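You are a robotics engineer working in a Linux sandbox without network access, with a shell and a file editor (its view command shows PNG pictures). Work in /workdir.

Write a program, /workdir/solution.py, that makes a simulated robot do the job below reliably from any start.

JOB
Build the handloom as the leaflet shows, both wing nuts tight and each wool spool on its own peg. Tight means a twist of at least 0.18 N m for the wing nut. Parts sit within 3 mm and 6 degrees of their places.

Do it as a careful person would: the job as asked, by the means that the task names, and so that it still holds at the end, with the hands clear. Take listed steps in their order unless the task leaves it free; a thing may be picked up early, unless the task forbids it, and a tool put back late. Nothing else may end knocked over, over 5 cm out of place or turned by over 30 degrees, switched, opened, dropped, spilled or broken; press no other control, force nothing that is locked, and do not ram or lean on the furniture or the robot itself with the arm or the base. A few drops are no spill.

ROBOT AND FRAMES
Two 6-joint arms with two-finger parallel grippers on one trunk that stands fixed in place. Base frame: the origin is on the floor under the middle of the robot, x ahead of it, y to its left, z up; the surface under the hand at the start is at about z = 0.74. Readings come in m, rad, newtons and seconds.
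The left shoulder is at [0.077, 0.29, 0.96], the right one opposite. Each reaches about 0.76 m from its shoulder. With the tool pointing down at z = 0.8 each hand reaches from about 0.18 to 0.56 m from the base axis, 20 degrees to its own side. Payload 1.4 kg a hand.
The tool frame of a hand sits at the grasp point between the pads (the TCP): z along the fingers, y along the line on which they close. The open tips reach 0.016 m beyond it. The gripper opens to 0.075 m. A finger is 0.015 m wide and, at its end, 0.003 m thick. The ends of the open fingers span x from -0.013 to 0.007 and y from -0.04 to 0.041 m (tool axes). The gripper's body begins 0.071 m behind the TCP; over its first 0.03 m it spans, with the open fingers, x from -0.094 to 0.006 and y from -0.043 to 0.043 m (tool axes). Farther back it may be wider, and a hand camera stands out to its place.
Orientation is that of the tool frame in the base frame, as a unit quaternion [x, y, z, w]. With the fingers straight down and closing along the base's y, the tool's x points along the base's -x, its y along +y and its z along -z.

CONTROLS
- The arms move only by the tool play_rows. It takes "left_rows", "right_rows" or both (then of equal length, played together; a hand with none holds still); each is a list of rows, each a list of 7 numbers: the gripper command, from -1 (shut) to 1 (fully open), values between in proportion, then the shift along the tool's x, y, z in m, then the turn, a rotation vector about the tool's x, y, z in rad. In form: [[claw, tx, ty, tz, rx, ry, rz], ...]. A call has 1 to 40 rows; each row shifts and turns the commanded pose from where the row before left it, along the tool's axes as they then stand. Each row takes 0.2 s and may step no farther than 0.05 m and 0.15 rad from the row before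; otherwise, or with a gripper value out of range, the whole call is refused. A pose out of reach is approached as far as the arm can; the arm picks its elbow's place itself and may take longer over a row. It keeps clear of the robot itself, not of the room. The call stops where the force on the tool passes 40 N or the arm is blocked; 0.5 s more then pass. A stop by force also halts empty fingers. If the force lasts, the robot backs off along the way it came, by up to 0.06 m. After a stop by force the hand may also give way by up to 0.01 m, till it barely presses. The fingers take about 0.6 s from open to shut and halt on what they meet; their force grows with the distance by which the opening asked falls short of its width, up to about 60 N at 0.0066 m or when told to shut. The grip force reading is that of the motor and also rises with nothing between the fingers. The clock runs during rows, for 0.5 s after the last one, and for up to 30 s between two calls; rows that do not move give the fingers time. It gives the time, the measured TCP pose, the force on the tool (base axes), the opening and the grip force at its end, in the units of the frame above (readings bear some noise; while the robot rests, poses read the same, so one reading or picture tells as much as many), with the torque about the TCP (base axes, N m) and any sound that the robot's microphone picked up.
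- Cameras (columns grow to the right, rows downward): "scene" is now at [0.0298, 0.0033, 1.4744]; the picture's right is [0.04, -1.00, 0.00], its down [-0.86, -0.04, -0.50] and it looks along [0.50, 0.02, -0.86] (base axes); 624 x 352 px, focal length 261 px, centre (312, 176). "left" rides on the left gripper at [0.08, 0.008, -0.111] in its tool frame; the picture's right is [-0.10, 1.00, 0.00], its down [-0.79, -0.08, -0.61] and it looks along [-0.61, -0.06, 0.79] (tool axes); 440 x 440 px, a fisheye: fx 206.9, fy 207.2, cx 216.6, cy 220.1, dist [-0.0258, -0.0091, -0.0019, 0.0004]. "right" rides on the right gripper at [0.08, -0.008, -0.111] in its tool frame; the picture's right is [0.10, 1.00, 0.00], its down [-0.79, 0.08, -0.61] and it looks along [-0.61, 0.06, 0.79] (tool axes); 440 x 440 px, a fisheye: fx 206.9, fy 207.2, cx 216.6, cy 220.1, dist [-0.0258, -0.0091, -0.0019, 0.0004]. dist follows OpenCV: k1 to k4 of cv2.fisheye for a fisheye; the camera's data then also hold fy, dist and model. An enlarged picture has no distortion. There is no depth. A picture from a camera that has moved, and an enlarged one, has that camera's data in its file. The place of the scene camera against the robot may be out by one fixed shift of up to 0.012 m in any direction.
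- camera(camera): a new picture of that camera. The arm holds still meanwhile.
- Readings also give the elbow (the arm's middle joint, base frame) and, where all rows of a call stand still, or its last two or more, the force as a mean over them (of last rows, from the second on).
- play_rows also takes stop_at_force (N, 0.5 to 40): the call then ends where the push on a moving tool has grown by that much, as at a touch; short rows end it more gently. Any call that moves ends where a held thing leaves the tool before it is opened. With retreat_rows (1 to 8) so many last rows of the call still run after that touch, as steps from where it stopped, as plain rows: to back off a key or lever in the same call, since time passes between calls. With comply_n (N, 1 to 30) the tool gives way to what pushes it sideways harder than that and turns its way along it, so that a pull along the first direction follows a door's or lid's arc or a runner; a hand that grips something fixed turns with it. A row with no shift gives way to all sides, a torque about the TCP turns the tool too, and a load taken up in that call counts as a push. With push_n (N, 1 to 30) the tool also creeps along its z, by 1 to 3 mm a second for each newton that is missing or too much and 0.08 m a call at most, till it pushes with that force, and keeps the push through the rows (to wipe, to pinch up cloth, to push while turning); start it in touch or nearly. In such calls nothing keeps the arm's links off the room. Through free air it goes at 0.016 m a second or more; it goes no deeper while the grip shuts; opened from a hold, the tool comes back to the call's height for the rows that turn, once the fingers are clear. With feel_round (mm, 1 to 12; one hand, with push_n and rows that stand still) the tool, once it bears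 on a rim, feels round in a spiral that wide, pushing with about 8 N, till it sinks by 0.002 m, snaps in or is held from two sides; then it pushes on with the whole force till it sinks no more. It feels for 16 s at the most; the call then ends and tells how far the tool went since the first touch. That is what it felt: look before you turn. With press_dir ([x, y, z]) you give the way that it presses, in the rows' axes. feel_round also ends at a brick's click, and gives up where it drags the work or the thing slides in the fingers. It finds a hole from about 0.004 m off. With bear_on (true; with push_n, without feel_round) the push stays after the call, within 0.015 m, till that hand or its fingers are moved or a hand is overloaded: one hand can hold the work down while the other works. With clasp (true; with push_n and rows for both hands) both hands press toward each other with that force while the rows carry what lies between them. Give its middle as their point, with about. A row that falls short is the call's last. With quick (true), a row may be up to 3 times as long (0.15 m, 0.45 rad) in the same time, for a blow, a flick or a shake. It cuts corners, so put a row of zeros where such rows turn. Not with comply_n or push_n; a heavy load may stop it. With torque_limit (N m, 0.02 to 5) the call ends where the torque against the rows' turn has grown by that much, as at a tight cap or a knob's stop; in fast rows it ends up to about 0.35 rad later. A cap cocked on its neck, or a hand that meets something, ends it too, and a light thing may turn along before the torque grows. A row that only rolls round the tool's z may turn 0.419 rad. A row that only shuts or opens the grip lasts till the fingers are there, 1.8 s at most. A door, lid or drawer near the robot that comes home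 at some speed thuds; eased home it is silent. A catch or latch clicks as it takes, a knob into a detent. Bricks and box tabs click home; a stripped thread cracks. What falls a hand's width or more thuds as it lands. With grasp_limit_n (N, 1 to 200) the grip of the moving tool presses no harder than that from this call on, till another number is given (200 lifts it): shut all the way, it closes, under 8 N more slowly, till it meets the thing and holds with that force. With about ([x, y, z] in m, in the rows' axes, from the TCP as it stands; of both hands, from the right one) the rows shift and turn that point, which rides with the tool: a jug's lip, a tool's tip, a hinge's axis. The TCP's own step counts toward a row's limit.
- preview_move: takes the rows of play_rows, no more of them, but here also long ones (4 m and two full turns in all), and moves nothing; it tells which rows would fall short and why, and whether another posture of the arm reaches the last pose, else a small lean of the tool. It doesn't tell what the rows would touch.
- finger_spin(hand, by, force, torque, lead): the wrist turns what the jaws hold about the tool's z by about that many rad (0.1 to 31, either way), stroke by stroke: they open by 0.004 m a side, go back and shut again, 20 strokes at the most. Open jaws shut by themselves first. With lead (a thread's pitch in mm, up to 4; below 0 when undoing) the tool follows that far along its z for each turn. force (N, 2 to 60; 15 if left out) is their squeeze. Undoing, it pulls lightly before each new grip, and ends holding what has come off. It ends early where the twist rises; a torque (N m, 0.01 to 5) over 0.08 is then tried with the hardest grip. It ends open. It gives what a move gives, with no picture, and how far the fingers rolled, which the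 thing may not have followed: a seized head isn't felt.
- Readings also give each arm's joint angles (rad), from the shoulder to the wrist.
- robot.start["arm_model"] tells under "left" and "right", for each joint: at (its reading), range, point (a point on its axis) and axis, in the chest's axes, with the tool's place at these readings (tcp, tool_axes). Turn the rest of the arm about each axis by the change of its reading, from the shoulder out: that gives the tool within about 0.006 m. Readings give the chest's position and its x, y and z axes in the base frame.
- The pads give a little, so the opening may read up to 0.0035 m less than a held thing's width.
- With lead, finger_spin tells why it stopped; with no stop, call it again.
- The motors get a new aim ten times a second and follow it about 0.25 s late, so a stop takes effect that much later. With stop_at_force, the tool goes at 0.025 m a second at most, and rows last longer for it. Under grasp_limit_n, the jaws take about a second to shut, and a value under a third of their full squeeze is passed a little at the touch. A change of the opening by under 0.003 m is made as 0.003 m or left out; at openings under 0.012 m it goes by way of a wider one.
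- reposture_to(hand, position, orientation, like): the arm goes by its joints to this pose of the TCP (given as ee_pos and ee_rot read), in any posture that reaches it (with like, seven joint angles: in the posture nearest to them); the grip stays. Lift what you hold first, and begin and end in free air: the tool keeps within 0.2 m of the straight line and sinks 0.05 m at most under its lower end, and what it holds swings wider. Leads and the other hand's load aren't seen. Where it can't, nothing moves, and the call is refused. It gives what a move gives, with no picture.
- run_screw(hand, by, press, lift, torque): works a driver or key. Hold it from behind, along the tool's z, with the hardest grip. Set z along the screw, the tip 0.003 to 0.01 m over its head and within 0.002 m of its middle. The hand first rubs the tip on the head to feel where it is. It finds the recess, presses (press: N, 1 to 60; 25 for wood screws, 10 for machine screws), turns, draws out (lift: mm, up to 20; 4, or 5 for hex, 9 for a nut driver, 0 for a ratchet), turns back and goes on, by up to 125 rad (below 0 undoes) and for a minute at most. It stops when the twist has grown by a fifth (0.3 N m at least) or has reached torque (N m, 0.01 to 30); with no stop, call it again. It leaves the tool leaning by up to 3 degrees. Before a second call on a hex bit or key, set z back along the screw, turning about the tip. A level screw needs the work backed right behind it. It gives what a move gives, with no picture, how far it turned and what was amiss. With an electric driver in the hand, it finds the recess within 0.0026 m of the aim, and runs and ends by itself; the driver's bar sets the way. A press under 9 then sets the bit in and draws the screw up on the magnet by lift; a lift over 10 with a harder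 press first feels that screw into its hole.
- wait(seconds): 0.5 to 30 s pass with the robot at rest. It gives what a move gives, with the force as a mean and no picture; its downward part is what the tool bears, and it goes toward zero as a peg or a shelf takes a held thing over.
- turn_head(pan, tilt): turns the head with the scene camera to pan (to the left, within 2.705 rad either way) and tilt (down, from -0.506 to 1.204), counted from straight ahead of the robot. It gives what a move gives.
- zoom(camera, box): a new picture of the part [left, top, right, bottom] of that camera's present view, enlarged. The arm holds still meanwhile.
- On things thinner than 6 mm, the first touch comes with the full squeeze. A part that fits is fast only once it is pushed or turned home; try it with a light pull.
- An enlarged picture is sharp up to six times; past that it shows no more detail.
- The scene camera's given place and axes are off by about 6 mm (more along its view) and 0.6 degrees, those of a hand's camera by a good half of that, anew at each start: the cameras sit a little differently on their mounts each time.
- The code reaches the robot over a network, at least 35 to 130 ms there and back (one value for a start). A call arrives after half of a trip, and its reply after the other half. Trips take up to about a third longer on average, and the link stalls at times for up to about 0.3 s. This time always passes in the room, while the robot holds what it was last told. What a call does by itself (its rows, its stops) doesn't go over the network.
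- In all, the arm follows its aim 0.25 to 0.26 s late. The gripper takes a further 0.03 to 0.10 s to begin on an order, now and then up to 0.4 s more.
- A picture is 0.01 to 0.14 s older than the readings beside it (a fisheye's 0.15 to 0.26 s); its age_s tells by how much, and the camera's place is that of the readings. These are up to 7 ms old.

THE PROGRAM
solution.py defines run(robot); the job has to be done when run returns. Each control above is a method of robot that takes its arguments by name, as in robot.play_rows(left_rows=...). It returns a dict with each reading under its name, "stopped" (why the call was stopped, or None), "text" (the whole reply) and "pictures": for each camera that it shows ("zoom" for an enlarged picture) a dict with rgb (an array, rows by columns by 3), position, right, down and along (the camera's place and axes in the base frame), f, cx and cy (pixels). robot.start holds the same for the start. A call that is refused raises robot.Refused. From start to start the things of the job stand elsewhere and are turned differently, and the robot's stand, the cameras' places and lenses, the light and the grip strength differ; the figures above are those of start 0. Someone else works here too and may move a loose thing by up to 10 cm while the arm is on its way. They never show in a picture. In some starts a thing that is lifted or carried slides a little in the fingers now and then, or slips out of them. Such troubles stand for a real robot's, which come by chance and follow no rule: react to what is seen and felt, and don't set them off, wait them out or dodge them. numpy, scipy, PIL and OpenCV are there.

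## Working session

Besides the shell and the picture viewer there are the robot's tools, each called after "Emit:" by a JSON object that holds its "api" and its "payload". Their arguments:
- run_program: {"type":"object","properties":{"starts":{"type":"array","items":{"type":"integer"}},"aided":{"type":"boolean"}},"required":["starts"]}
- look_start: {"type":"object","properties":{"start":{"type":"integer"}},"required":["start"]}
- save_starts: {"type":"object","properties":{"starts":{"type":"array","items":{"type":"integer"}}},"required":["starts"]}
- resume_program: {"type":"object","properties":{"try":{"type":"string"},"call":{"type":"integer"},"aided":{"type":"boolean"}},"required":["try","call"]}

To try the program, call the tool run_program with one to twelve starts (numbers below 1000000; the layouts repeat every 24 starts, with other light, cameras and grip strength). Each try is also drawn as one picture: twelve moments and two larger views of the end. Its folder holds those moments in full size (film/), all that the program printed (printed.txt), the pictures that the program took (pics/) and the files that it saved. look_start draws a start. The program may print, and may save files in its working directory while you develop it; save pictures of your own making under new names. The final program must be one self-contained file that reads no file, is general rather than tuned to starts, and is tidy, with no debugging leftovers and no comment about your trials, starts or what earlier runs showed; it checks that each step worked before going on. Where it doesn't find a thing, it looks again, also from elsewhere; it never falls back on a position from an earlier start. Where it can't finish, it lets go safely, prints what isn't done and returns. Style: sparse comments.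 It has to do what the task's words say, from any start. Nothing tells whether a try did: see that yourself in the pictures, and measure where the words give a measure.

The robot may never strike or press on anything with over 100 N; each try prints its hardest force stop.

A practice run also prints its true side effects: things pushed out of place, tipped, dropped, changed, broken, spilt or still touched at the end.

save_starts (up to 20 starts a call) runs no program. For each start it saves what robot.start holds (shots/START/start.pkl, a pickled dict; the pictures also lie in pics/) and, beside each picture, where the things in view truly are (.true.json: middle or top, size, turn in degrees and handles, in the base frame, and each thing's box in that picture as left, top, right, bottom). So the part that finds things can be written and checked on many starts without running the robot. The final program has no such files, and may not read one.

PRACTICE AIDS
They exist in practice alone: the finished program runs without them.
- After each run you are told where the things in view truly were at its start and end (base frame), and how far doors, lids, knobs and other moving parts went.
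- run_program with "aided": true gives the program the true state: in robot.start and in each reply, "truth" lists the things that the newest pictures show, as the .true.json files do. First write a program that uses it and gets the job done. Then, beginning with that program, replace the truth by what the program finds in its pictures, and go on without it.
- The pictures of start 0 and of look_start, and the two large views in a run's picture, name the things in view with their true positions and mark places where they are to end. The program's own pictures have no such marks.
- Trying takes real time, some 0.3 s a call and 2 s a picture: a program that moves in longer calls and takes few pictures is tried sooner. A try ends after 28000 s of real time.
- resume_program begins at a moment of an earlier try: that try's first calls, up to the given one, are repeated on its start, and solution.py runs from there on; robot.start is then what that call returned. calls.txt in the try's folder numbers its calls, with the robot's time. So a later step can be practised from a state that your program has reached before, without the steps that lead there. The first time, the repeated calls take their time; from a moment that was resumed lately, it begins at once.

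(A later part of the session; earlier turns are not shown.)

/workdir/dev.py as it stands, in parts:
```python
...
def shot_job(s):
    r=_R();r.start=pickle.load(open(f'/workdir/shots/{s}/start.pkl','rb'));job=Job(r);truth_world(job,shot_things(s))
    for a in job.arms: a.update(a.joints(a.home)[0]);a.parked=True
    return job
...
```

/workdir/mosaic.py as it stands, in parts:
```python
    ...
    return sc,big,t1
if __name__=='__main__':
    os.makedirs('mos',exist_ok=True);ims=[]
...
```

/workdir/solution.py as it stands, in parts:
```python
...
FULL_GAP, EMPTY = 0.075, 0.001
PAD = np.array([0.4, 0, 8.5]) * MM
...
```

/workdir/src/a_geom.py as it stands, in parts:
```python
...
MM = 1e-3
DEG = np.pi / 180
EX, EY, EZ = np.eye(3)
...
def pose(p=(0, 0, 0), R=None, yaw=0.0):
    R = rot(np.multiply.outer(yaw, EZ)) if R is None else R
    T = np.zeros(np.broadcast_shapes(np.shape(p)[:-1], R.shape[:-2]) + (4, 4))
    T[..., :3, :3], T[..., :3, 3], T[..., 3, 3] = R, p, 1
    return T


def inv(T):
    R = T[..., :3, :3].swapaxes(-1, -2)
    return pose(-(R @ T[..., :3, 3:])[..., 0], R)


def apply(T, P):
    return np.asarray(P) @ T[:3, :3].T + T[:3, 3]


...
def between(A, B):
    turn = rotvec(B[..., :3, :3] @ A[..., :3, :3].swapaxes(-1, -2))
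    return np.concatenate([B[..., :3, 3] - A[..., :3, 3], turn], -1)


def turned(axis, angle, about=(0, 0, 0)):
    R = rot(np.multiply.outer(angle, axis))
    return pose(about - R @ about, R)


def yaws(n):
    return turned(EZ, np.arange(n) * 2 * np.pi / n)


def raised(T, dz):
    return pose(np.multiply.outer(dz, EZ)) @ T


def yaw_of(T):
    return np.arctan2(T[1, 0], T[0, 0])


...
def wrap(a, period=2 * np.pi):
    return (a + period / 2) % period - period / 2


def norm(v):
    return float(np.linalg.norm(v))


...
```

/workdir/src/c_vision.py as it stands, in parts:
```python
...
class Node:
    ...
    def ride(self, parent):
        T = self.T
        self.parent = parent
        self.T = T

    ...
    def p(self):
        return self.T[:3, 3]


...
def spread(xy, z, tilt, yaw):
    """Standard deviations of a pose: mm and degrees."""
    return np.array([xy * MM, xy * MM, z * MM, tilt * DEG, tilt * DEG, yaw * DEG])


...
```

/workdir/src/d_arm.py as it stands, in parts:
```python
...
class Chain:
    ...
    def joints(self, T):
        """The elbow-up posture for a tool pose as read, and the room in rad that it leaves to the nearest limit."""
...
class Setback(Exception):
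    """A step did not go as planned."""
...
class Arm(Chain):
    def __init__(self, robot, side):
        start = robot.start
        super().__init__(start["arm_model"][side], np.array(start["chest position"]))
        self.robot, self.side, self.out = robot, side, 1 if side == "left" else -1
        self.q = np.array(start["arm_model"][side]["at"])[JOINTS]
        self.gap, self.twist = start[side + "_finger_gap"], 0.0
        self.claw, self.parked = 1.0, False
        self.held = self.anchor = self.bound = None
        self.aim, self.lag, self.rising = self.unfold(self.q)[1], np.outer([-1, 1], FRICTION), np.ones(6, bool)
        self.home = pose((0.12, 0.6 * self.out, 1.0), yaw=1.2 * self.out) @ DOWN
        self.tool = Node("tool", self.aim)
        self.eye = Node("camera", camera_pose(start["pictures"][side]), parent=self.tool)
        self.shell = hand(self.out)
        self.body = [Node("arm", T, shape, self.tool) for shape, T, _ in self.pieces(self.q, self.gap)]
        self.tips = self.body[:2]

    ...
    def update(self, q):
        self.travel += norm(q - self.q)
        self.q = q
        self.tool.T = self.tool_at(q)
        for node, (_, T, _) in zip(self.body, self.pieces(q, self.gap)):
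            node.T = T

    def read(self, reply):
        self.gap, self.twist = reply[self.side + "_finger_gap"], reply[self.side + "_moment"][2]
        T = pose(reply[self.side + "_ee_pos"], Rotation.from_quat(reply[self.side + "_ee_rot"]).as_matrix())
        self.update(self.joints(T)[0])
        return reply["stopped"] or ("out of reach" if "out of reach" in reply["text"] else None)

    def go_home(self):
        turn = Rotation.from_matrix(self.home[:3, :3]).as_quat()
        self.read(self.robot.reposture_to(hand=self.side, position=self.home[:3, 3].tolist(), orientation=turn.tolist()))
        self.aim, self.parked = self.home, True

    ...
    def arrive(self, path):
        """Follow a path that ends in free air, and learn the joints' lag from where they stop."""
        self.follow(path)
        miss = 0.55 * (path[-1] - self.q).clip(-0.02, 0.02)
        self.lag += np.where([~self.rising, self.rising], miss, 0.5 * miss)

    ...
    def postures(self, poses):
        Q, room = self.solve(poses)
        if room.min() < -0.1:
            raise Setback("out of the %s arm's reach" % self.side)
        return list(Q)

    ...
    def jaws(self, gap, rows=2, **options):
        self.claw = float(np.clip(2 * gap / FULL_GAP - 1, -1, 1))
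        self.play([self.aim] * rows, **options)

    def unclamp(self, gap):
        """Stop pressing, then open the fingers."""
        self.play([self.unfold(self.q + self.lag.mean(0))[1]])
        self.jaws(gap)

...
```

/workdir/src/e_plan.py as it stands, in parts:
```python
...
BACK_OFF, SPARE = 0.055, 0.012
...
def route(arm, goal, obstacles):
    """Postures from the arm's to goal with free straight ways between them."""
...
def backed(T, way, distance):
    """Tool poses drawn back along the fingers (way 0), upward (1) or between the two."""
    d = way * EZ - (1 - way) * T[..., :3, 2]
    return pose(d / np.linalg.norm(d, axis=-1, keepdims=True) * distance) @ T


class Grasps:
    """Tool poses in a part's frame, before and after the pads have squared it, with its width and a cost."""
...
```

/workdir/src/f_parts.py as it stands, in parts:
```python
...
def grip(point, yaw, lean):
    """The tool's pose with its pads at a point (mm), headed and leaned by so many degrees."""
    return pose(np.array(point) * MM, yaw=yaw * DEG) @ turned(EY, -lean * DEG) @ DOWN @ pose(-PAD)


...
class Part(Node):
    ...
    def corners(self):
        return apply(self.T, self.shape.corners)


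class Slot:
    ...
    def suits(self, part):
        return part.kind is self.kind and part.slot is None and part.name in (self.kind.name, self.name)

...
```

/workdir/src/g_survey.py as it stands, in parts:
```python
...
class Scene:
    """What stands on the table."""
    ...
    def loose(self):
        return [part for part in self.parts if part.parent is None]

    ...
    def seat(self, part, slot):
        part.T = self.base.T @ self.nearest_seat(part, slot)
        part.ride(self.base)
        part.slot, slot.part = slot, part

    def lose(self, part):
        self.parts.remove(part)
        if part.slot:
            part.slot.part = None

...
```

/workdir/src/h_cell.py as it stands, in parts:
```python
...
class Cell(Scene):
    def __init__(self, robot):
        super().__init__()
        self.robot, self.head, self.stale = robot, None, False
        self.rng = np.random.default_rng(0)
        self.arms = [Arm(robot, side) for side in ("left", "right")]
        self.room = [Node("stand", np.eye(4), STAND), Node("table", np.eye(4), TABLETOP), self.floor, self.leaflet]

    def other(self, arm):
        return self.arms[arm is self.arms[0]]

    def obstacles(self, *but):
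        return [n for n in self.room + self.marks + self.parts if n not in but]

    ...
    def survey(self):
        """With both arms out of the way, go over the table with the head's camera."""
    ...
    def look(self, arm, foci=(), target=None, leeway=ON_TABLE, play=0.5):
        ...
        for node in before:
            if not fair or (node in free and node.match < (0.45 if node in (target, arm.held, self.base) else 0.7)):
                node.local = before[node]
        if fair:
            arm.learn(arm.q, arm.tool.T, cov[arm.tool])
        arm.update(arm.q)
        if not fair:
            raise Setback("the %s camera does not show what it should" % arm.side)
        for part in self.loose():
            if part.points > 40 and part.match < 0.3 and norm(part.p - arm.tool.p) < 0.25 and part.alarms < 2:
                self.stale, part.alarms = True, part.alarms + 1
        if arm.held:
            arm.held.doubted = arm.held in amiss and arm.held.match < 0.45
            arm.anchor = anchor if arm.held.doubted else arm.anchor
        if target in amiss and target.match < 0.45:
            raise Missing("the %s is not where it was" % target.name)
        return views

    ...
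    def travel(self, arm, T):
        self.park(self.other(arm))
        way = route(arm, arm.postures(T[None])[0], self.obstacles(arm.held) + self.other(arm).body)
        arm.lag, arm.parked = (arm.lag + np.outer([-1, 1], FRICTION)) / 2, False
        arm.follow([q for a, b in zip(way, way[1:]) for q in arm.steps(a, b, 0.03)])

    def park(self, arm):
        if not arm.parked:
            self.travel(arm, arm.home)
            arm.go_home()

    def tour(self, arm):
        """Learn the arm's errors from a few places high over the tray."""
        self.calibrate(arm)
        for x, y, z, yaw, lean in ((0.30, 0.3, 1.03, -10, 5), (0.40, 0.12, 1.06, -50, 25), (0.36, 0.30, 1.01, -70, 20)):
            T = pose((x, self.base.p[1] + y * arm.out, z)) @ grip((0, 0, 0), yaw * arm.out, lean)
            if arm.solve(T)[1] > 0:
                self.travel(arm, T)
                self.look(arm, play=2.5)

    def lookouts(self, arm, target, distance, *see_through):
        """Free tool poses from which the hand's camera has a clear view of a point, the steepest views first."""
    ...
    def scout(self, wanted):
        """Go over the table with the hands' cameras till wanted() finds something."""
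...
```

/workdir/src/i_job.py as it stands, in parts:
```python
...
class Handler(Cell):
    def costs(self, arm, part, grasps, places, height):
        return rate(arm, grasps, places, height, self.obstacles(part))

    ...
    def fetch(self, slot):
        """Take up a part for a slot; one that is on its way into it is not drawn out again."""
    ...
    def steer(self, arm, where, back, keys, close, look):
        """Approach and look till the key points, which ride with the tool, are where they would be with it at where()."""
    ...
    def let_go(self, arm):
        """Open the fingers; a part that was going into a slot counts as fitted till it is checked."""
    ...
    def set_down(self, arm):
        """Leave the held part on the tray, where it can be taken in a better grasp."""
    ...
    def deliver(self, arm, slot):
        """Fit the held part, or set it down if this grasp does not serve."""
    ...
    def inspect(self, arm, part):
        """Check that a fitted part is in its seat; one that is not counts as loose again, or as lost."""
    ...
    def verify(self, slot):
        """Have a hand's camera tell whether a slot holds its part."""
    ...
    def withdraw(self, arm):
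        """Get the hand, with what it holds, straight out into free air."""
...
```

```bash
cd /workdir && cat src/j_job.py; cat hook.py; cat x/full.py; cat mk.sh; cat /tmp/p.py; cat /tmp/why.py
```

```text
# ---------------------------------------------------------------- the wing nuts, and the job as a whole

NUT_GRIPS = np.array([grip((0, 0, 12), 0, lean) for lean in (10, 20, 30, 40, 50, 60)])
NOTCH = 5 * DEG
PITCH, NUT_SEAT = 1.25 * MM, 191.8 * MM
SNUG, TIGHT = 0.1, 0.33


class Job(Handler):
    def wrench(self, nut):
        """By arm, heading and lean: what a notch of a stroke on the nut is worth there, and the way in."""
        grips = Grasps(nut.shape, NUT_GRIPS, np.full(len(NUT_GRIPS), 0.044), None)
        cost, way = np.swapaxes([self.costs(arm, nut, grips, pose(nut.p) @ yaws(72), MM) for arm in self.arms], 0, 1)
        if not np.isfinite(cost.min()):
            raise Setback("no hand can turn the nut")
        return 1 - (cost - cost.min()) / 3, way

    def next_stroke(self, nut, worth, last, snug):
        """Arm, lean, first heading and notches of the best stroke, gripping the hub or the wing tips."""
        strokes = []
        for quarter in range(4):
            heading = yaw_of(nut.T) + quarter * np.pi / 2
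            gain = np.cumsum(worth[:, (round(heading / NOTCH) - np.arange(38)) % 72], 1)
            if snug:
                gain = np.minimum(gain - 10 * (quarter % 2 == 0), 8) + 0.01 * gain
            if last:
                gain[last[0], :, last[1]] += 5 - 4 * snug
            side, notches, lean = np.unravel_index(gain.argmax(), gain.shape)
            strokes.append((gain.max(), side, lean, heading, notches))
        return max(strokes)[1:]

    def surround(self, arm, nut, grasp, way, swing):
        """Bring the open fingers round a nut on its stud: by a swing about it if one is given, else from outside."""
        def at(distance):
            return backed(nut.T @ grasp, way, distance)

        def look():
            self.look(arm, [nut.corners()], nut, spread(0.3, 0.7, 0.1, 4))
            axis = apply(self.base.T, nut.slot.seats[0, :3, 3])
            nut.T = pose(np.r_[axis[:2], nut.p[2]], yaw=heading + wrap(yaw_of(nut.T) - heading, np.pi))

        heading = yaw_of(nut.T)
        if swing is None:
            arm.jaws(0.056)
            self.travel(arm, at(BACK_OFF))
        else:
            arm.arrive(arm.postures(turned(EZ, np.linspace(-swing, 0, int(abs(swing) / 0.1) + 2), nut.p) @ at(0)))
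        look()
        miss = between(at(0) @ pose(PAD), arm.tool.T @ pose(PAD))
        self.note("  round", miss[:3], "%.0f" % (miss[5] / DEG))
        if norm(miss[:3]) > 2.5 * MM or abs(miss[5]) > 8 * DEG:
            back = (at(0.014) - at(0))[:3, 3]
            if swing is None:
                self.steer(arm, lambda: at(0.022), back, lambda: [PAD], 2.5 * MM, look)
            self.steer(arm, lambda: at(0), back, lambda: [PAD], 2 * MM, look)

    def screw(self, nut):
        """Turn a nut down its stud stroke by stroke, feeling for the twist once it is near the beam."""
        worth, ways = self.wrench(nut)
        last, arm, snug, idle, total = None, None, False, [], 0.0
        for _ in range(60):
            side, lean, heading, notches = self.next_stroke(nut, worth, last, snug)
            way, swing = ways[side, round(heading / NOTCH) % 72, lean], None
            if last == (side, lean):
                now = yaw_of(arm.tool.T @ inv(NUT_GRIPS[lean]))
                swing = (heading - now + 0.5) % (2 * np.pi) - 0.5
                if worth[side, np.rint(np.linspace(now, now + swing, 72) / NOTCH).astype(int)[2:] % 72, lean].min() < -2:
                    swing = None
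            if arm and swing is None:
                self.withdraw(arm)
            arm, last = self.arms[side], (side, lean)
            self.surround(arm, nut, pose(yaw=heading - yaw_of(nut.T)) @ NUT_GRIPS[lean], way, swing)
            arm.jaws(0, rows=3, grasp_limit_n=200)
            if arm.gap < 10 * MM:
                raise Setback("the nut is not in the fingers")
            to_go = (nut.local[2, 3] - NUT_SEAT) / PITCH
            start, twists, gap = arm.tool.T, [], arm.gap
            for steps in [notches] if to_go > 2 and total < 4 else [2] * (notches // 2):
                self.swing(arm, nut, start, (len(twists) * 2 + np.arange(1, steps + 1)) * NOTCH, 3 * MM * (to_go > 5.5))
                twists.append(arm.twist - np.median(idle or [0.1]))
                if twists[-1] > TIGHT:
                    break
                if len(idle) < 12:
                    idle.append(arm.twist)
            turn = between(start, arm.tool.T)[5]
            total -= turn / (2 * np.pi)
            nut.T = raised(turned(EZ, turn, nut.p) @ nut.T, turn / (2 * np.pi) * PITCH)
            snug = snug or (to_go < 2 and max(twists) > SNUG)
            self.note("stroke", arm.side, int(lean), "h %.0f n %d turn %.0f total %.2f to go %.1f gap %.1f %.1f idle %.2f" % (
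                heading / DEG, notches, turn / DEG, total, to_go, gap * 1e3, arm.gap * 1e3, np.median(idle)), np.round(twists, 2).tolist())
            arm.jaws(0.056)
            if twists[-1] > TIGHT:
                break
        self.withdraw(arm)
        self.inspect(arm, nut)
        nut.tight = twists[-1] > TIGHT and nut.local[2, 3] < NUT_SEAT + 2 * MM
        if not nut.tight:
            raise Setback("the nut does not come tight")

    def recover(self):
        """After a setback: see what the hands still hold, draw them out and go over the table again."""
        for arm in self.arms:
            if arm.held and arm.gap < EMPTY:
                self.lose(arm.held)
                arm.held = None
            if not arm.held and arm.claw == -1 and arm.gap > EMPTY:
                arm.jaws(arm.gap + SPARE)
            if not arm.parked:
                self.withdraw(arm)
        self.survey()

    def work_on(self, slot):
        """Take the next step towards filling a slot."""
        holder = [arm for arm in self.arms if arm.held]
        if holder and slot.suits(holder[0].held) and not slot.part:
            self.deliver(holder[0], slot)
        elif holder:
            self.set_down(holder[0], next(s for s in self.slots if s.suits(holder[0].held) and not s.part))
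        elif slot.part and slot.part.doubted:
            self.verify(slot)
        elif slot.part:
            self.screw(slot.part)
        elif any(map(slot.suits, self.parts)):
            self.fetch(slot)
        else:
            self.survey()
            if not any(map(slot.suits, self.parts)) and slot.setbacks % 2:
                self.verify(slot)
            if not any(map(slot.suits, self.parts)) and not slot.part:
                self.scout(lambda: any(map(slot.suits, self.parts)))
                if not any(map(slot.suits, self.parts)):
                    raise Setback("the %s is not to be found" % slot.name)

    def prepare(self):
        for arm in self.arms:
            arm.go_home()
        self.robot.turn_head(pan=0.0, tilt=1.04)
        self.survey()
        for arm in self.arms[::-1]:
            self.tour(arm)

    def build(self):
        for _ in range(150):
            slot = next((slot for slot in self.slots if not slot.done()), None)
            if slot is None:
                self.survey()
                if all(slot.done() for slot in self.slots):
                    return
                continue
            try:
                self.note("step", slot.name)
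                if self.stale:
                    self.recover()
                else:
                    self.work_on(slot)
            except Setback as why:
                self.note("SETBACK", slot.name, why)
                self.stale, slot.setbacks = True, slot.setbacks + 1
                if slot.setbacks > 4:
                    raise

# ======================= development hooks (never in the final file)
import pickle, time, traceback, os, sys
from PIL import Image
np.set_printoptions(precision=2,suppress=True,linewidth=200)
LOG=[None];OFF=np.zeros(3)
def log(*a):
    if LOG[0] is None: LOG[0]=open('log.txt','w')
    print(ROBOT[0].calls,*[(x*1e3 if isinstance(x,(np.ndarray,np.floating)) else x) for x in a],file=LOG[0],flush=True)
ROBOT=[None]
class Proxy:
    def __init__(s,r,calls=0): s.r=r;s.start=r.start;s.Refused=r.Refused;s.calls=calls;s.truth=r.start.get('truth');s.last=None
    def __getattr__(s,k):
        if k.startswith('__'): raise AttributeError(k)
        def f(**kw):
            out=getattr(s.r,k)(**kw);s.calls+=1
            if out.get('truth'): s.truth=out['truth']
            if k not in('camera','zoom'): s.last=out
            if out.get('stopped'): log('STOPPED',k,out['stopped'])
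            s.text=out['text']
            for line in out['text'].split('\n'):
                if any(w in line for w in('short','reach','could')): log('TEXT',line)
                if any(w in line for w in('sound','heard','thud','click','crack')): log('SOUND',line)
            return out
        return f
def draw(view,nodes,blockers=(),scale=1.5,spacing=3):
    im=cv2.resize(view.rgb.astype(np.uint8),None,fx=scale,fy=scale,interpolation=cv2.INTER_CUBIC)
    for node,P,T,w in outline(view,nodes,blockers,spacing):
        uv=(view.project(apply(node.T,P))+0.5)*scale-0.5
        for (u,v),k in zip(uv,w): cv2.circle(im,(int(round(u*16)),int(round(v*16))),11,(0,255,0) if k==1 else (255,0,255),-1,cv2.LINE_AA,4)
    return im
def flat(o,memo):
    if isinstance(o,Proxy): return ('robot',)
    if isinstance(o,Shape):
        for k,v in SHAPES.items():
            if v is o: return ('shape',k)
    if isinstance(o,Kind): return ('kind',o.name)
    if isinstance(o,(Node,Cell,Chain,Slot,Shape)):
        if id(o) not in memo:
            memo[id(o)]=None;memo[id(o)]=(type(o).__name__,{k:flat(v,memo) for k,v in o.__dict__.items() if k!='reply'})
        return ('obj',id(o))
    if isinstance(o,(list,tuple)): return ('list',[flat(x,memo) for x in o])
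    if isinstance(o,dict): return ('dict',[(flat(k,memo),flat(v,memo)) for k,v in o.items()])
    return ('val',o)
def unflat(root,memo):
    made={i:object.__new__(globals()[c]) for i,(c,_) in memo.items()}
    def u(x):
        t=x[0]
        return ROBOT[0] if t=='robot' else SHAPES[x[1]] if t=='shape' else KINDS[x[1]] if t=='kind' else made[x[1]] if t=='obj' else [u(y) for y in x[1]] if t=='list' else {u(a):u(b) for a,b in x[1]} if t=='dict' else x[1]
    for i,(c,d) in memo.items(): made[i].__dict__.update({k:u(v) for k,v in d.items()})
    return u(root)
def checkpoint(job,tag=''):
    memo={};root=flat(job,memo);pickle.dump((root,memo,ROBOT[0].calls),open('ck%d.pkl'%ROBOT[0].calls,'wb'));log('CHECKPOINT',tag)
def restore(path):
    root,memo,calls=pickle.load(open(path,'rb'));ROBOT[0].calls=calls;return unflat(root,memo)
def kind_of(n): return ([k for k in ('post','lower beam','top beam','bracket','rod','spool','nut') if k in n]+[None])[0]
def truth_pose(t):
    k=kind_of(t['name']);x,y,z=t['centre'];a=(t['yaw']+90)*DEG
    T=pose((x,y,z if k=='rod' else t['foot_top_z'][0]),yaw=a-(np.pi/2 if k=='nut' else 0))
    return T@pose((0.017,0,0)) if k=='bracket' else T
def truth_world(job,things):
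    rod=[t for t in things if 'rod' in t['name']][0];b=np.array(rod['centre'])-[0.075,-0.3195,0.015]
    job.tray.T=pose(b+[0.075,0,-0.006]);job.base.T=pose(b);job.leaflet.T=pose(b+[0.273,0,-0.006]);job.parts=[]
    for t in things:
        if kind_of(t['name']):
            p=Part(KINDS[kind_of(t['name'])],truth_pose(t));job.parts.append(p)
            if p.name=='spool': p.name=t['name'].replace(' wool','');p.colour=np.array(WOOL[p.name.split()[0]])
def truth_of(part):
    c=apply(part.T,part.shape.middle)-OFF;ts=[t for t in (ROBOT[0].truth or []) if kind_of(t['name'])==part.kind.name]
    if not ts: return 'no truth'
    t=min(ts,key=lambda t:norm(c-t['centre']));return 'est-true %s tilt %.1f/%s'%(((c-t['centre'])*1e3).round(1),tilt_of(part.T)/DEG,t['tilt'])
SAVE=dict(pics=True,raw=False)
_look=Cell.look
def dd(A,B):
    e=between(A,B);return str(np.r_[e[:3]*1e3,e[3:]/DEG].round(1))
def look(self,arm,foci=(),target=None,*a,**kw):
    t0=time.time();T0=arm.tool.T;got=[];old=arm.pictures;t1=target and target.T;h0=arm.held and arm.held.local;b0=self.base.T
    def pics(*f):
        v=old(*f);got.extend(v)
        if SAVE['raw']:
            del arm.pictures
            os.makedirs('raw',exist_ok=True);memo={};root=flat((self,arm,[{k:(x.astype(np.uint8) if k=='rgb' else x) for k,x in w.__dict__.items() if k!='maps'} for w in got],target),memo)
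            pickle.dump((root,memo),open('raw/%04d.pkl'%ROBOT[0].calls,'wb'))
        return v
    arm.pictures=pics
    try: return _look(self,arm,foci,target,*a,**kw)
    finally:
        arm.__dict__.pop('pictures',None)
        if got:
            n=ROBOT[0].calls
            log('look',arm.side[0],'agree %.2f'%agreement(self.marks+self.parts),'tool',dd(T0,arm.tool.T),'base',(self.base.p-b0[:3,3])[:2],('%s %d/%.2f d%s'%(target.name,target.points,target.match,dd(t1,target.T))+truth_of(target)) if target else '',('held %d/%.2f d%s '%(arm.held.points,arm.held.match,dd(h0,arm.held.local))+truth_of(arm.held)) if arm.held else '',['%s %.2f'%(p.name,p.match) for p in self.parts+self.marks if p.points>25 and p.match<0.5] or '','%.1fs'%(time.time()-t0))
            if SAVE['pics']:
                os.makedirs('o',exist_ok=True)
                Image.fromarray(np.hstack([draw(v,self.marks+self.parts+arm.tips,self.blockers(arm)) for v in got])).save('o/%04d.jpg'%n,quality=80)
Cell.look=look
_survey=Cell.survey
def survey(self):
    v=_survey(self);os.makedirs('o',exist_ok=True)
    Image.fromarray(draw(v,self.marks+self.parts,self.marks+self.parts,scale=1)).save('o/%04d_s.jpg'%ROBOT[0].calls,quality=85)
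    pickle.dump((v.rgb.astype(np.uint8),v.f,v.c,v.eye.T,ROBOT[0].truth),open('o/%04d_s.pkl'%ROBOT[0].calls,'wb'))
    ts=[t for t in ROBOT[0].truth or [] if 'base' in t['name']]
    if ts: OFF[:2]=(apply(self.base.T,self.base.shape.middle)-ts[0]['centre'])[:2];log('offset',OFF)
    return v
Cell.survey=survey
Scene.note=lambda self,*a:log(*a)
_work=Job.work_on
def work_on(self,slot):
    checkpoint(self,slot.name+' t=%.0f real=%.0f'%(ROBOT[0].last['time_s'] if ROBOT[0].last else 0,time.time()-T00));return _work(self,slot)
Job.work_on=work_on
T00=time.time()
_follow=Arm.follow
def follow(self,path,**kw):
    try: return _follow(self,path,**kw)
    finally:
        r=ROBOT[0].last
        log('  move',self.side[0],len(path),'miss',dd(self.tool_at(path[-1]),self.tool.T),'F',r.get(self.side+'_mean force',r[self.side+'_force']),'gap %.1f'%(self.gap*1e3))
Arm.follow=follow
def begin(robot,ck=None):
    ROBOT[0]=Proxy(robot)
    if ck: return restore(ck)
    job=Job(ROBOT[0]);job.prepare();return job
def guarded(f):
    def run(robot):
        try: f(robot)
        except Exception as e:
            log(traceback.format_exc());print('EXC',repr(e))
    return run
@guarded
def run(robot):
    job=begin(robot)
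    try: job.build()
    finally: print([s.name for s in job.slots if not s.done()],sum(s.setbacks for s in job.slots),ROBOT[0].calls)
#!/bin/bash
# mk.sh [experiment.py]: solution.py = src + hooks + experiment
cd /workdir; if [ -n "$1" ]; then cat src/*.py hook.py $1 > solution.py; else cat src/*.py > solution.py; fi; python3 -m py_compile solution.py && wc -l solution.py
# dry planning of the whole job: no robot
from dev import *
V=len(sys.argv)<3
def dry(s):
    job=shot_job(s);out=[];t0=time.time()
    notes=[];job.note=lambda *a:(notes.append(a),V and Scene.note(job,*a))
    def travel(arm,T):
        job.park(job.other(arm))
        way=route(arm,arm.postures(T[None])[0],job.obstacles(arm.held)+job.other(arm).body);arm.parked=False;arm.update(way[-1])
    job.travel=travel
    def put(arm,T): arm.update(arm.postures(T[None])[0])
    for a in job.arms:
        a.go_home=lambda a=a:setattr(a,'parked',True)
        a.follow=lambda p,a=a:a.update(p[-1])
        def jaws(g,a=a,**k): a.gap=min(g,.075);a.update(a.q)
        a.jaws=jaws
    def take(arm,part,grasp,width,way):
        arm.jaws(width+SPARE);travel(arm,backed(part.T@grasp,way,BACK_OFF));put(arm,part.T@grasp);arm.jaws(width-.001)
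        part.ride(arm.tool);arm.held=part;arm.glide(raised(arm.tool.T,LIFT),.01);job.withdraw(arm)
    def lower(arm,seat,gates,keys):
        T=job.base.T@seat@inv(arm.held.local);travel(arm,raised(T,gates[0,0]+.018));put(arm,T)
    job.take,job.lower=take,lower;job.look=lambda *a,**k:None;job.inspect=lambda *a:None
    for slot in job.slots:
        txt=slot.name[:9].replace(' ','_')+':';t1=time.time()
        try:
            for k in range(4):
                if slot.part: break
                job.work_on(slot) if any(map(slot.suits,job.parts)) else (_ for _ in ()).throw(Setback('missing'))
                job.work_on(slot)
            txt+='>'.join(n[2][0]+n[3]+(n[7][3:] if abs(float(n[7][3:]))>1 else '') for n in notes if n[0]=='plan')
            if slot.kind.name=='nut' and slot.part:
                nut=slot.part;w,_=job.wrench(nut);side,lean,h,n=job.next_stroke(nut,w,None,False);ok=np.isfinite(w)
                txt+='(t%d %s%d n%d any %d)'%([n for n in notes if n[0]=='deliver'][-1][2],'lr'[side],lean,n,ok.any((0,2)).sum()*5)
        except Setback as e:
            txt+='FAIL '+str(e)
            for a in job.arms:
                if a.held: a.held.ride(None);a.held=None
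                a.update(a.joints(a.home)[0]);a.parked=True
        if not slot.part:
            ps=[p for p in job.parts if slot.suits(p)]
            if ps: ps[0].T=job.base.T@slot.seats[0];job.seat(ps[0],slot)
        notes.clear();out.append(txt+(' %.0fs'%(time.time()-t1) if time.time()-t1>15 else ''))
    print('==',s,(job.base.p[:2]*1e3).round(),'%.0f s'%(time.time()-t0),' '.join(out),flush=True)
for s in map(int,sys.argv[1:]): dry(s)
from dev import *
def why(job,part,places=None,gs=None,lo=-0.15,dlo=-99):
    g=gs or part.kind.grasps;obs=job.obstacles(part)
    for arm in job.arms:
      for k,P in enumerate(part.T@part.kind.same if places is None else places):
        T=P@g.T;Q,room=arm.solve(T)
        d=clearances(arm.pieces(Q,g.width+SPARE),obs,0.02)
        for i in range(len(T)):
            if room[i]>lo and d[i].min()>dlo:
                a,b=np.unravel_index(d[i].argmin(),d[i].shape)
                lim=np.minimum(Q[i]-arm.low,arm.high-Q[i]).argmin()
                print(arm.side[0],k,'w%.0f'%(g.width[i]*1e3),(apply(g.T[i],PAD)*1e3).round(),'lean %.0f'%(np.arccos(-g.T[i,2,2])/DEG),'h %.0f'%(yaw_of(T[i]@inv(DOWN))/DEG),'room %.2f j%d'%(room[i],lim),'d %.1f'%(d[i].min()*1e3),a,obs[b].name)
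```

```bash
cd /workdir && cat > src/j_job.py <<'EOF'


# ---------------------------------------------------------------- the wing nuts, and the job as a whole

NUT_GRIPS = np.array([grip((0, 0, 12), 0, lean) for lean in (10, 20, 30, 40, 50, 60)])
NUT_GAP, NOTCH = 0.056, 5 * DEG
PITCH, NUT_SEAT = 1.25 * MM, 191.8 * MM
SNUG, TIGHT = 0.1, 0.33  # N m, with room for the error of the reading


class Job(Handler):
    def wrench(self, nut):
        """By arm, heading and lean: what a notch of a stroke on the nut is worth there, and the way in."""
        grips = Grasps(nut.shape, NUT_GRIPS, np.full(len(NUT_GRIPS), NUT_GAP - SPARE), None)
        cost, way = np.swapaxes([self.costs(arm, nut, grips, pose(nut.p) @ yaws(72), MM) for arm in self.arms], 0, 1)
        if not np.isfinite(cost.min()):
            raise Setback("no hand can turn the nut")
        return 1 - (cost - np.sort(cost.min((0, 2)))[8]).clip(-0.3, None) / 1.2, way

    def next_stroke(self, nut, worth, last, snug):
        """Arm, lean, first heading and notches of the best stroke; a snug nut is gripped by its wing tips."""
        strokes = []
        for quarter in (1, 3) if snug else range(4):
            heading = yaw_of(nut.T) + quarter * np.pi / 2
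            gain = np.cumsum(worth[:, (round(heading / NOTCH) - np.arange(38)) % 72], 1)[:, 2:]
            if snug:
                gain = np.minimum(gain, 8) + 0.01 * gain
            if last:
                gain[last[0], :, last[1]] += 5 - 4 * snug
            side, notches, lean = np.unravel_index(gain.argmax(), gain.shape)
            strokes.append((gain.max(), side, lean, heading, notches + 2))
        if np.isfinite(max(strokes)[0]):
            return max(strokes)[1:]
        if not snug:
            raise Setback("no hand can turn the nut")
        return self.next_stroke(nut, worth, last, False)

    def surround(self, arm, nut, grasp, way, swing):
        """Bring the open fingers round a nut on its stud: by a swing about it if one is given, else from outside."""
        def at(distance):
            return backed(pose(nut.p) @ grasp, way, distance)

        def look():
            self.look(arm, [nut.corners()], nut, spread(0.3, 0.7, 0.1, 4))
            axis = apply(self.base.T, nut.slot.seats[0, :3, 3])
            nut.T = pose(np.r_[axis[:2], nut.p[2]], yaw=yaw_of(nut.T))

        if swing is None:
            arm.jaws(NUT_GAP)
            self.travel(arm, at(BACK_OFF))
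        else:
            arm.arrive(arm.postures(turned(EZ, np.linspace(-swing, 0, int(abs(swing) / 0.1) + 2), nut.p) @ at(0)))
        look()
        miss = between(at(0) @ pose(PAD), arm.tool.T @ pose(PAD))
        self.note("  round", miss[:3], "%.0f" % (miss[5] / DEG))
        if norm(miss[:3]) > 2.5 * MM:
            back = (at(0.014) - at(0))[:3, 3]
            if swing is None:
                self.steer(arm, lambda: at(0.022), back, lambda: [PAD], 2.5 * MM, look)
            self.steer(arm, lambda: at(0), back, lambda: [PAD], 2 * MM, look)

    def stroke(self, arm, nut, notches, idle):
        """Grip the nut and turn it, in short steps near the beam; gives the greatest twist felt."""
        arm.jaws(0, rows=3, grasp_limit_n=200)
        if arm.gap < 10 * MM:
            raise Setback("the nut is not in the fingers")
        to_go, start, gap = (nut.local[2, 3] - NUT_SEAT) / PITCH, arm.tool.T, arm.gap
        done, twists = 0, [0.0]
        while done < notches and twists[-1] < TIGHT:
            more = min(notches - done, notches if to_go > 2 else 1 if twists[-1] > SNUG else 2)
            self.swing(arm, nut, start, (done + np.arange(1, more + 1)) * NOTCH, 3 * MM * (to_go > 5.5))
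            done += more
            twists.append(arm.twist - np.median(idle))
            if len(idle) < 12 and twists[-1] < TIGHT:
                idle.append(arm.twist)
        turn = between(start, arm.tool.T)[5]
        nut.T = raised(turned(EZ, turn, nut.p) @ nut.T, turn / (2 * np.pi) * PITCH)
        self.note("stroke", arm.side, "n %d turn %.0f to go %.1f gap %.1f %.1f idle %.2f" % (
            notches, turn / DEG, to_go, gap * 1e3, arm.gap * 1e3, np.median(idle)), np.round(twists[1:], 2).tolist())
        arm.unclamp(NUT_GAP)
        return max(twists)

    def screw(self, nut):
        """Turn a nut down its stud, stroke by stroke, till it is tight."""
        worth, ways = self.wrench(nut)
        arm = last = None
        idle, snug, stalls = ([0.08], [0.08]), False, 0
        for _ in range(90):
            side, lean, heading, notches = self.next_stroke(nut, worth, last, snug)
            swing = None
            if last == (side, lean):
                now = yaw_of(arm.tool.T @ inv(NUT_GRIPS[lean]))
                swing = (heading - now + 0.5) % (2 * np.pi) - 0.5
                if worth[side, np.rint(np.linspace(now, now + swing, 72) / NOTCH).astype(int)[2:] % 72, lean].min() < -3:
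                    swing = None
            if arm and swing is None:
                self.withdraw(arm)
            arm, last = self.arms[side], (side, lean)
            self.surround(arm, nut, pose(yaw=heading) @ NUT_GRIPS[lean], ways[side, round(heading / NOTCH) % 72, lean], swing)
            across = abs(wrap(heading - yaw_of(nut.T), np.pi))
            self.note("  heading %.0f lean %d across %.0f" % (heading / DEG, lean, across / DEG))
            if 15 * DEG < across < 82 * DEG:
                continue
            twist = self.stroke(arm, nut, notches, idle[side])
            to_go = (nut.local[2, 3] - NUT_SEAT) / PITCH
            snug, stalls = snug or (to_go < 1.6 and twist > SNUG), stalls + 1 if twist > TIGHT else 0
            if stalls > 2 or (stalls and to_go < 0.8):
                break
        self.withdraw(arm)
        self.inspect(arm, nut)
        for slot in self.slots:
            if slot.kind.name == "rod" and slot.part:
                slot.part.doubted = True
        nut.tight = stalls > 0 and nut.local[2, 3] < NUT_SEAT + 2 * MM
        if not nut.tight:
            raise Setback("the nut does not come tight")

    def recover(self):
        """After a setback: see what the hands still hold, draw them out and go over the table again."""
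        for arm in self.arms:
            if arm.held and arm.gap < EMPTY:
                self.lose(arm.held)
                arm.held = arm.bound = None
            if arm.bound:
                self.let_go(arm)
            elif not arm.held and arm.claw == -1 and arm.gap > EMPTY:
                arm.unclamp(arm.gap + SPARE)
            if not arm.parked:
                self.withdraw(arm)
        self.survey()

    def work_on(self, slot):
        """Take the next step towards filling a slot."""
        def at_hand():
            return any(map(slot.suits, self.parts))

        holder = next((arm for arm in self.arms if arm.held), None)
        if holder and slot.suits(holder.held) and not slot.part:
            self.deliver(holder, slot)
        elif holder:
            self.set_down(holder)
        elif slot.part and slot.part.doubted:
            self.verify(slot)
        elif slot.part:
            self.screw(slot.part)
        elif at_hand():
            self.fetch(slot)
        else:
            self.survey()
            if not at_hand() and slot.setbacks % 2:
                self.verify(slot)
            if not at_hand() and not slot.part:
                self.scout(at_hand)
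                if not at_hand():
                    raise Setback("the %s is not to be found" % slot.name)

    def prepare(self):
        for arm in self.arms:
            arm.go_home()
        self.robot.turn_head(pan=0.0, tilt=1.04)

    def undone(self):
        return [slot for slot in self.slots if not slot.done()]

    def build(self):
        """Work through the leaflet's steps, and go over the finished loom once more."""
        untried = self.arms[::-1]
        for _ in range(200):
            slot = (self.undone() or self.slots[-1:])[0]
            try:
                self.note("step", slot.name)
                if self.stale or slot.done():
                    self.recover()
                    if not self.undone():
                        return
                elif untried:
                    self.tour(untried[0])
                    untried.pop(0)
                else:
                    self.work_on(slot)
            except (Setback, self.robot.Refused) as why:
                self.note("SETBACK", slot.name, why)
                self.stale, slot.setbacks = True, slot.setbacks + 1
                if slot.setbacks > 8:
                    print("giving up:", why)
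                    return

    def stand_down(self):
        """Leave nothing in the hands, and draw them clear."""
        for arm in self.arms:
            for step in (self.let_go if arm.bound else self.set_down,) * bool(arm.held) + (self.withdraw, self.park):
                try:
                    step(arm)
                except (Setback, self.robot.Refused) as why:
                    print("while standing down:", why)


def run(robot):
    job = Job(robot)
    job.prepare()
    job.build()
    if job.undone():
        job.stand_down()
        print("not done:", ", ".join(slot.name for slot in job.undone()))
    else:
        print("the loom is built")
EOF
sed -i 's/self.robot, self.head, self.stale = robot, None, False/self.robot, self.head, self.stale = robot, None, True/' src/h_cell.py
cat dev.py; cat py; ls runs | tail -8; for d in runs/031*; do echo $d $(grep -c " look " $d/log.txt) $(grep " look " $d/log.txt | grep -c "'base"); done
```

```text
import glob, json, pickle, sys, time
for _f in sorted(glob.glob('/workdir/src/*.py')):
    exec(compile(open(_f).read(),_f,'exec'))
from PIL import Image
np.set_printoptions(precision=2,suppress=True,linewidth=170)
def load(path):
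    j=json.load(open(path[:-4]+'.json')); j={k:(np.array(v) if isinstance(v,list) else v) for k,v in j.items()}
    j['rgb']=np.array(Image.open(path).convert('RGB')); return j
def draw(view,nodes,blockers=(),scale=2,spacing=3):
    im=cv2.resize(view.rgb.astype(np.uint8),None,fx=scale,fy=scale,interpolation=cv2.INTER_CUBIC)
    for node,P,T,w in outline(view,nodes,blockers,spacing):
        uv=(view.project(apply(node.T,P))+0.5)*scale-0.5
        for (u,v),k in zip(uv,w): cv2.circle(im,(int(round(u*16)),int(round(v*16))),14,(0,255,0) if k==1 else (255,0,255),-1,cv2.LINE_AA,4)
    return im
def save(name,ims,cols=2):
    h=max(i.shape[0] for i in ims);w=max(i.shape[1] for i in ims);rows=(len(ims)+cols-1)//cols
    M=np.zeros((h*rows,w*cols,3),np.uint8)
    for k,i in enumerate(ims): M[(k//cols)*h:(k//cols)*h+i.shape[0],(k%cols)*w:(k%cols)*w+i.shape[1]]=i
    Image.fromarray(M).save('/workdir/v/'+name+'.png')
_d,_s=draw,save
_h=open('/workdir/hook.py').read();exec(compile(_h[:_h.index("SAVE=dict")],'hook','exec'));draw2=draw;draw,save=_d,_s
def raw(path):
    root,memo=pickle.load(open(path,'rb'))
    job,arm,vs,target=unflat(root,memo);views=[]
    for d in vs:
        v=object.__new__(View);v.__dict__.update(d);v.rgb=v.rgb.astype(np.float32);v.maps={};views.append(v)
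    for a in job.arms:
        for n,(s,_,_) in zip(a.body,[(FINGERS[x][k],0,0) for k in (0,1) for x in (1,-1)]): n.shape=s
    return job,arm,views,target
class _R: calls=0
def ck(path):
    ROBOT[0]=_R();return restore(path)

def shot_things(s):
    th={}
    for c in ['scene','left','right']:
        for t in json.load(open(f'/workdir/shots/{s}/pics/000_{c}.true.json'))['things']: th[(t['name'],tuple(t['centre']))]=t
    return list(th.values())
def shot_job(s):
    r=_R();r.start=pickle.load(open(f'/workdir/shots/{s}/start.pkl','rb'));job=Job(r);truth_world(job,shot_things(s))
    for a in job.arms: a.update(a.joints(a.home)[0]);a.parked=True
    return job
Scene.note=lambda s,*a:print(*[x*1e3 if isinstance(x,(np.ndarray,np.floating)) else x for x in a])
#!/bin/bash
cd /workdir; PYTHONPATH=/workdir:$PYTHONPATH OMP_NUM_THREADS=1 OPENBLAS_NUM_THREADS=1 exec python3 "$@"
029_start9
030_start0
031_start0
031_start1
031_start13
031_start2
031_start6
031_start9
runs/031_start0 93 0
runs/031_start1 41 0
runs/031_start13 88 0
runs/031_start2 103 0
runs/031_start6 70 0
runs/031_start9 223 0
```

```bash
cd /workdir && python3 - <<'EOF'
import re
def sub(path,a,b,n=1):
    s=open(path).read(); assert s.count(a)>=1,(path,a); open(path,'w').write(s.replace(a,b) if n==0 else s.replace(a,b,n))
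sub('src/j_job.py','''        untried = self.arms[::-1]
        for _ in range(200):
            slot = (self.undone() or self.slots[-1:])[0]
''','''        for _ in range(200):
            slot = (self.undone() or self.slots[-1:])[0]
            untried = [arm for arm in self.arms if not arm.toured]
''')
sub('src/j_job.py','''                    self.tour(untried[0])
                    untried.pop(0)
''','''                    self.tour(untried[-1])
''')
sub('src/d_arm.py','self.claw, self.parked = 1.0, False','self.claw, self.parked, self.toured = 1.0, False, False')
sub('src/h_cell.py','''                self.look(arm, play=2.5)
''','''                self.look(arm, play=2.5)
        arm.toured = True
''')
sub('src/h_cell.py','''        for part in self.loose():
            if part.points > 40''','''        if self.base.points > 60 and self.base.match < 0.3:
            raise Setback("the base is not where it was")
        for part in self.loose():
            if part.points > 40''')
EOF
cat > /tmp/p.py <<'EOF'
# dry planning of the whole job: no robot
from dev import *
V=len(sys.argv)<3
def mock(job):
    def travel(arm,T):
        job.park(job.other(arm))
        way=route(arm,arm.postures(T[None])[0],job.obstacles(arm.held)+job.other(arm).body);arm.parked=False;arm.update(way[-1])
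    job.travel=travel
    def put(arm,T): arm.update(arm.postures(T[None])[0])
    for a in job.arms:
        a.go_home=lambda a=a:setattr(a,'parked',True)
        a.follow=lambda p,a=a:a.update(p[-1])
        def jaws(g,a=a,**k): a.gap=min(g,.075);a.update(a.q)
        a.jaws=a.unclamp=jaws
    def take(arm,part,grasp,way):
        arm.jaws(grasp.gap);travel(arm,backed(part.T@grasp.T,way,BACK_OFF));put(arm,part.T@grasp.T);arm.jaws(grasp.width-.0005)
        part.ride(arm.tool);part.local=inv(grasp.square);arm.held=part
    def lower(arm,seat,slot=None):
        T=job.base.T@seat@inv(arm.held.local)
        if not arm.bound: travel(arm,raised(T,slot.top if slot else .03))
        put(arm,T);arm.bound=slot
    job.take,job.lower=take,lower;job.look=lambda *a,**k:None
    job.inspect=lambda arm,part:setattr(part,'doubted',False)
def dry(s):
    job=shot_job(s);out=[];t0=time.time()
    notes=[];job.note=lambda *a:(notes.append(a),V and Scene.note(job,*a))
    mock(job)
    def do(slot,label):
        txt=label+':';t1=time.time()
        try:
            for k in range(5):
                if slot.part: break
                job.work_on(slot) if any(map(slot.suits,job.parts)) else (_ for _ in ()).throw(Setback('missing'))
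                job.work_on(slot)
            txt+='>'.join(n[2][0]+n[3]+('s'+n[8][5:] if float(n[8][5:])>1 else '')+('('+n[4]+')' if n[1]!=slot.name else '') for n in notes if n[0]=='plan')
            if not slot.part: txt+='LOOP'
            if slot.kind.name=='nut' and slot.part:
                nut=slot.part;w,_=job.wrench(nut);side,lean,h,n=job.next_stroke(nut,w,None,False);ok=np.isfinite(w)
                txt+='(t%d %s%d n%d any %d)'%([n for n in notes if n[0]=='deliver'][-1][2],'lr'[side],lean,n,ok.any((0,2)).sum()*5)
        except Setback as e:
            txt+='FAIL '+str(e)
            for a in job.arms:
                if a.held: a.held.ride(None);a.held=None
                a.bound=None;a.update(a.joints(a.home)[0]);a.parked=True
        if not slot.part:
            ps=[p for p in job.parts if slot.suits(p)]
            if ps: ps[0].T=job.base.T@slot.seats[0];job.seat(ps[0],slot)
        notes.clear();out.append(txt+(' %.0fs'%(time.time()-t1) if time.time()-t1>15 else ''))
    for slot in job.slots:
        if slot.name=='red spool':
            rs=job.slots[5];rod=rs.part;rod.ride(None);rod.slot=rs.part=None;rod.T=pose((0,.003,0))@rod.T;do(rs,'ROD')
        do(slot,''.join(w[:3] for w in slot.name.split()))
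    print('==',s,(job.base.p[:2]*1e3).round(),'%.0f s'%(time.time()-t0),' '.join(out),flush=True)
if __name__=='__main__':
    for s in map(int,sys.argv[1:]): dry(s)
EOF
./py /tmp/p.py 3
```

```text
plan left post right 0.3 post [ 568. -154.  747.] [  0.   0. 150.] [ 866.03    0.   -500.  ] skew 0 0
deliver 0.0 0
plan right post right 0.2 post [ 640. -154.  747.] [  0.   0. 150.] [ 642.79    0.   -766.04] skew 0 0
deliver 0.0 0
plan lower beam left 4.4 lower beam [642.  46. 754.] [   0. -118.   14.] [-206.77  743.14 -636.38] skew 18 0
deliver 0.9 0
plan right bracket left 1.6 bracket [653.75 297.01 746.  ] [-46.5    0.    12.36] [ 642.79    0.   -766.04] skew 0 0
deliver 0.0 0
plan left bracket left 3.1 bracket [550.59 255.99 746.  ] [-46.5    0.    11.38] [ 300.71    0.   -953.72] skew 0 1
deliver 1.1 0
plan heddle rod right 0.0 rod [ 519. -273.  761.] [ 0.    0.   -0.79] [   0.     43.62 -999.05] skew 0 0
deliver 0.0 0
plan top beam left 0.6 top beam [572.  46. 754.] [  0.   -25.     8.36] [   0.    642.79 -766.04] skew 0 0
deliver 0.0 0
plan left wing nut right 1.4 nut [ 559. -225.  746.] [ 0.   0.  13.5] [   0.    819.15 -573.58] skew 0 0
deliver 0.0 4
plan right wing nut right 1.7 nut [ 324. -123.  740.] [ 0.   0.  13.5] [   0.    422.62 -906.31] skew 0 1
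deliver 0.1 5
plan heddle rod left 0.0 rod [448.7  49.5 871.4] [ 0.    0.   -0.58] [  -0.    -87.16 -996.19] skew 0 0
deliver 0.0 0
plan red spool right 0.1 red spool [313.  97. 740.] [ 0.  0. 28.] [ 642.79    0.   -766.04] skew 0 0
deliver 0.0 0
plan blue spool left 0.1 blue spool [314. 330. 740.] [ 0.  0. 28.] [-342.02    0.   -939.69] skew 0 0
deliver 0.0 0
plan cream spool left 0.1 cream spool [445. 329. 746.] [ 0.  0. 28.] [ 642.79    0.   -766.04] skew 0 0
deliver 0.0 0
plan orange spool left 0.1 orange spool [429. 264. 746.] [ 0.  0. 28.] [-342.02    0.   -939.69] skew 0 0
deliver 0.0 0
== 3 [444.  46.] 15 s lefpos:r0.3 rigpos:r0.2 lowbea:l4.4s18 rigbra:l1.6 lefbra:l3.1 hedrod:r0.0 topbea:l0.6 lefwinnut:r1.4(t4 l5 n21 any 175) rigwinnut:r1.7(t5 r5 n23 any 205) ROD:l0.0 redspo:r0.1 bluspo:l0.1 crespo:l0.1 oraspo:l0.1
```

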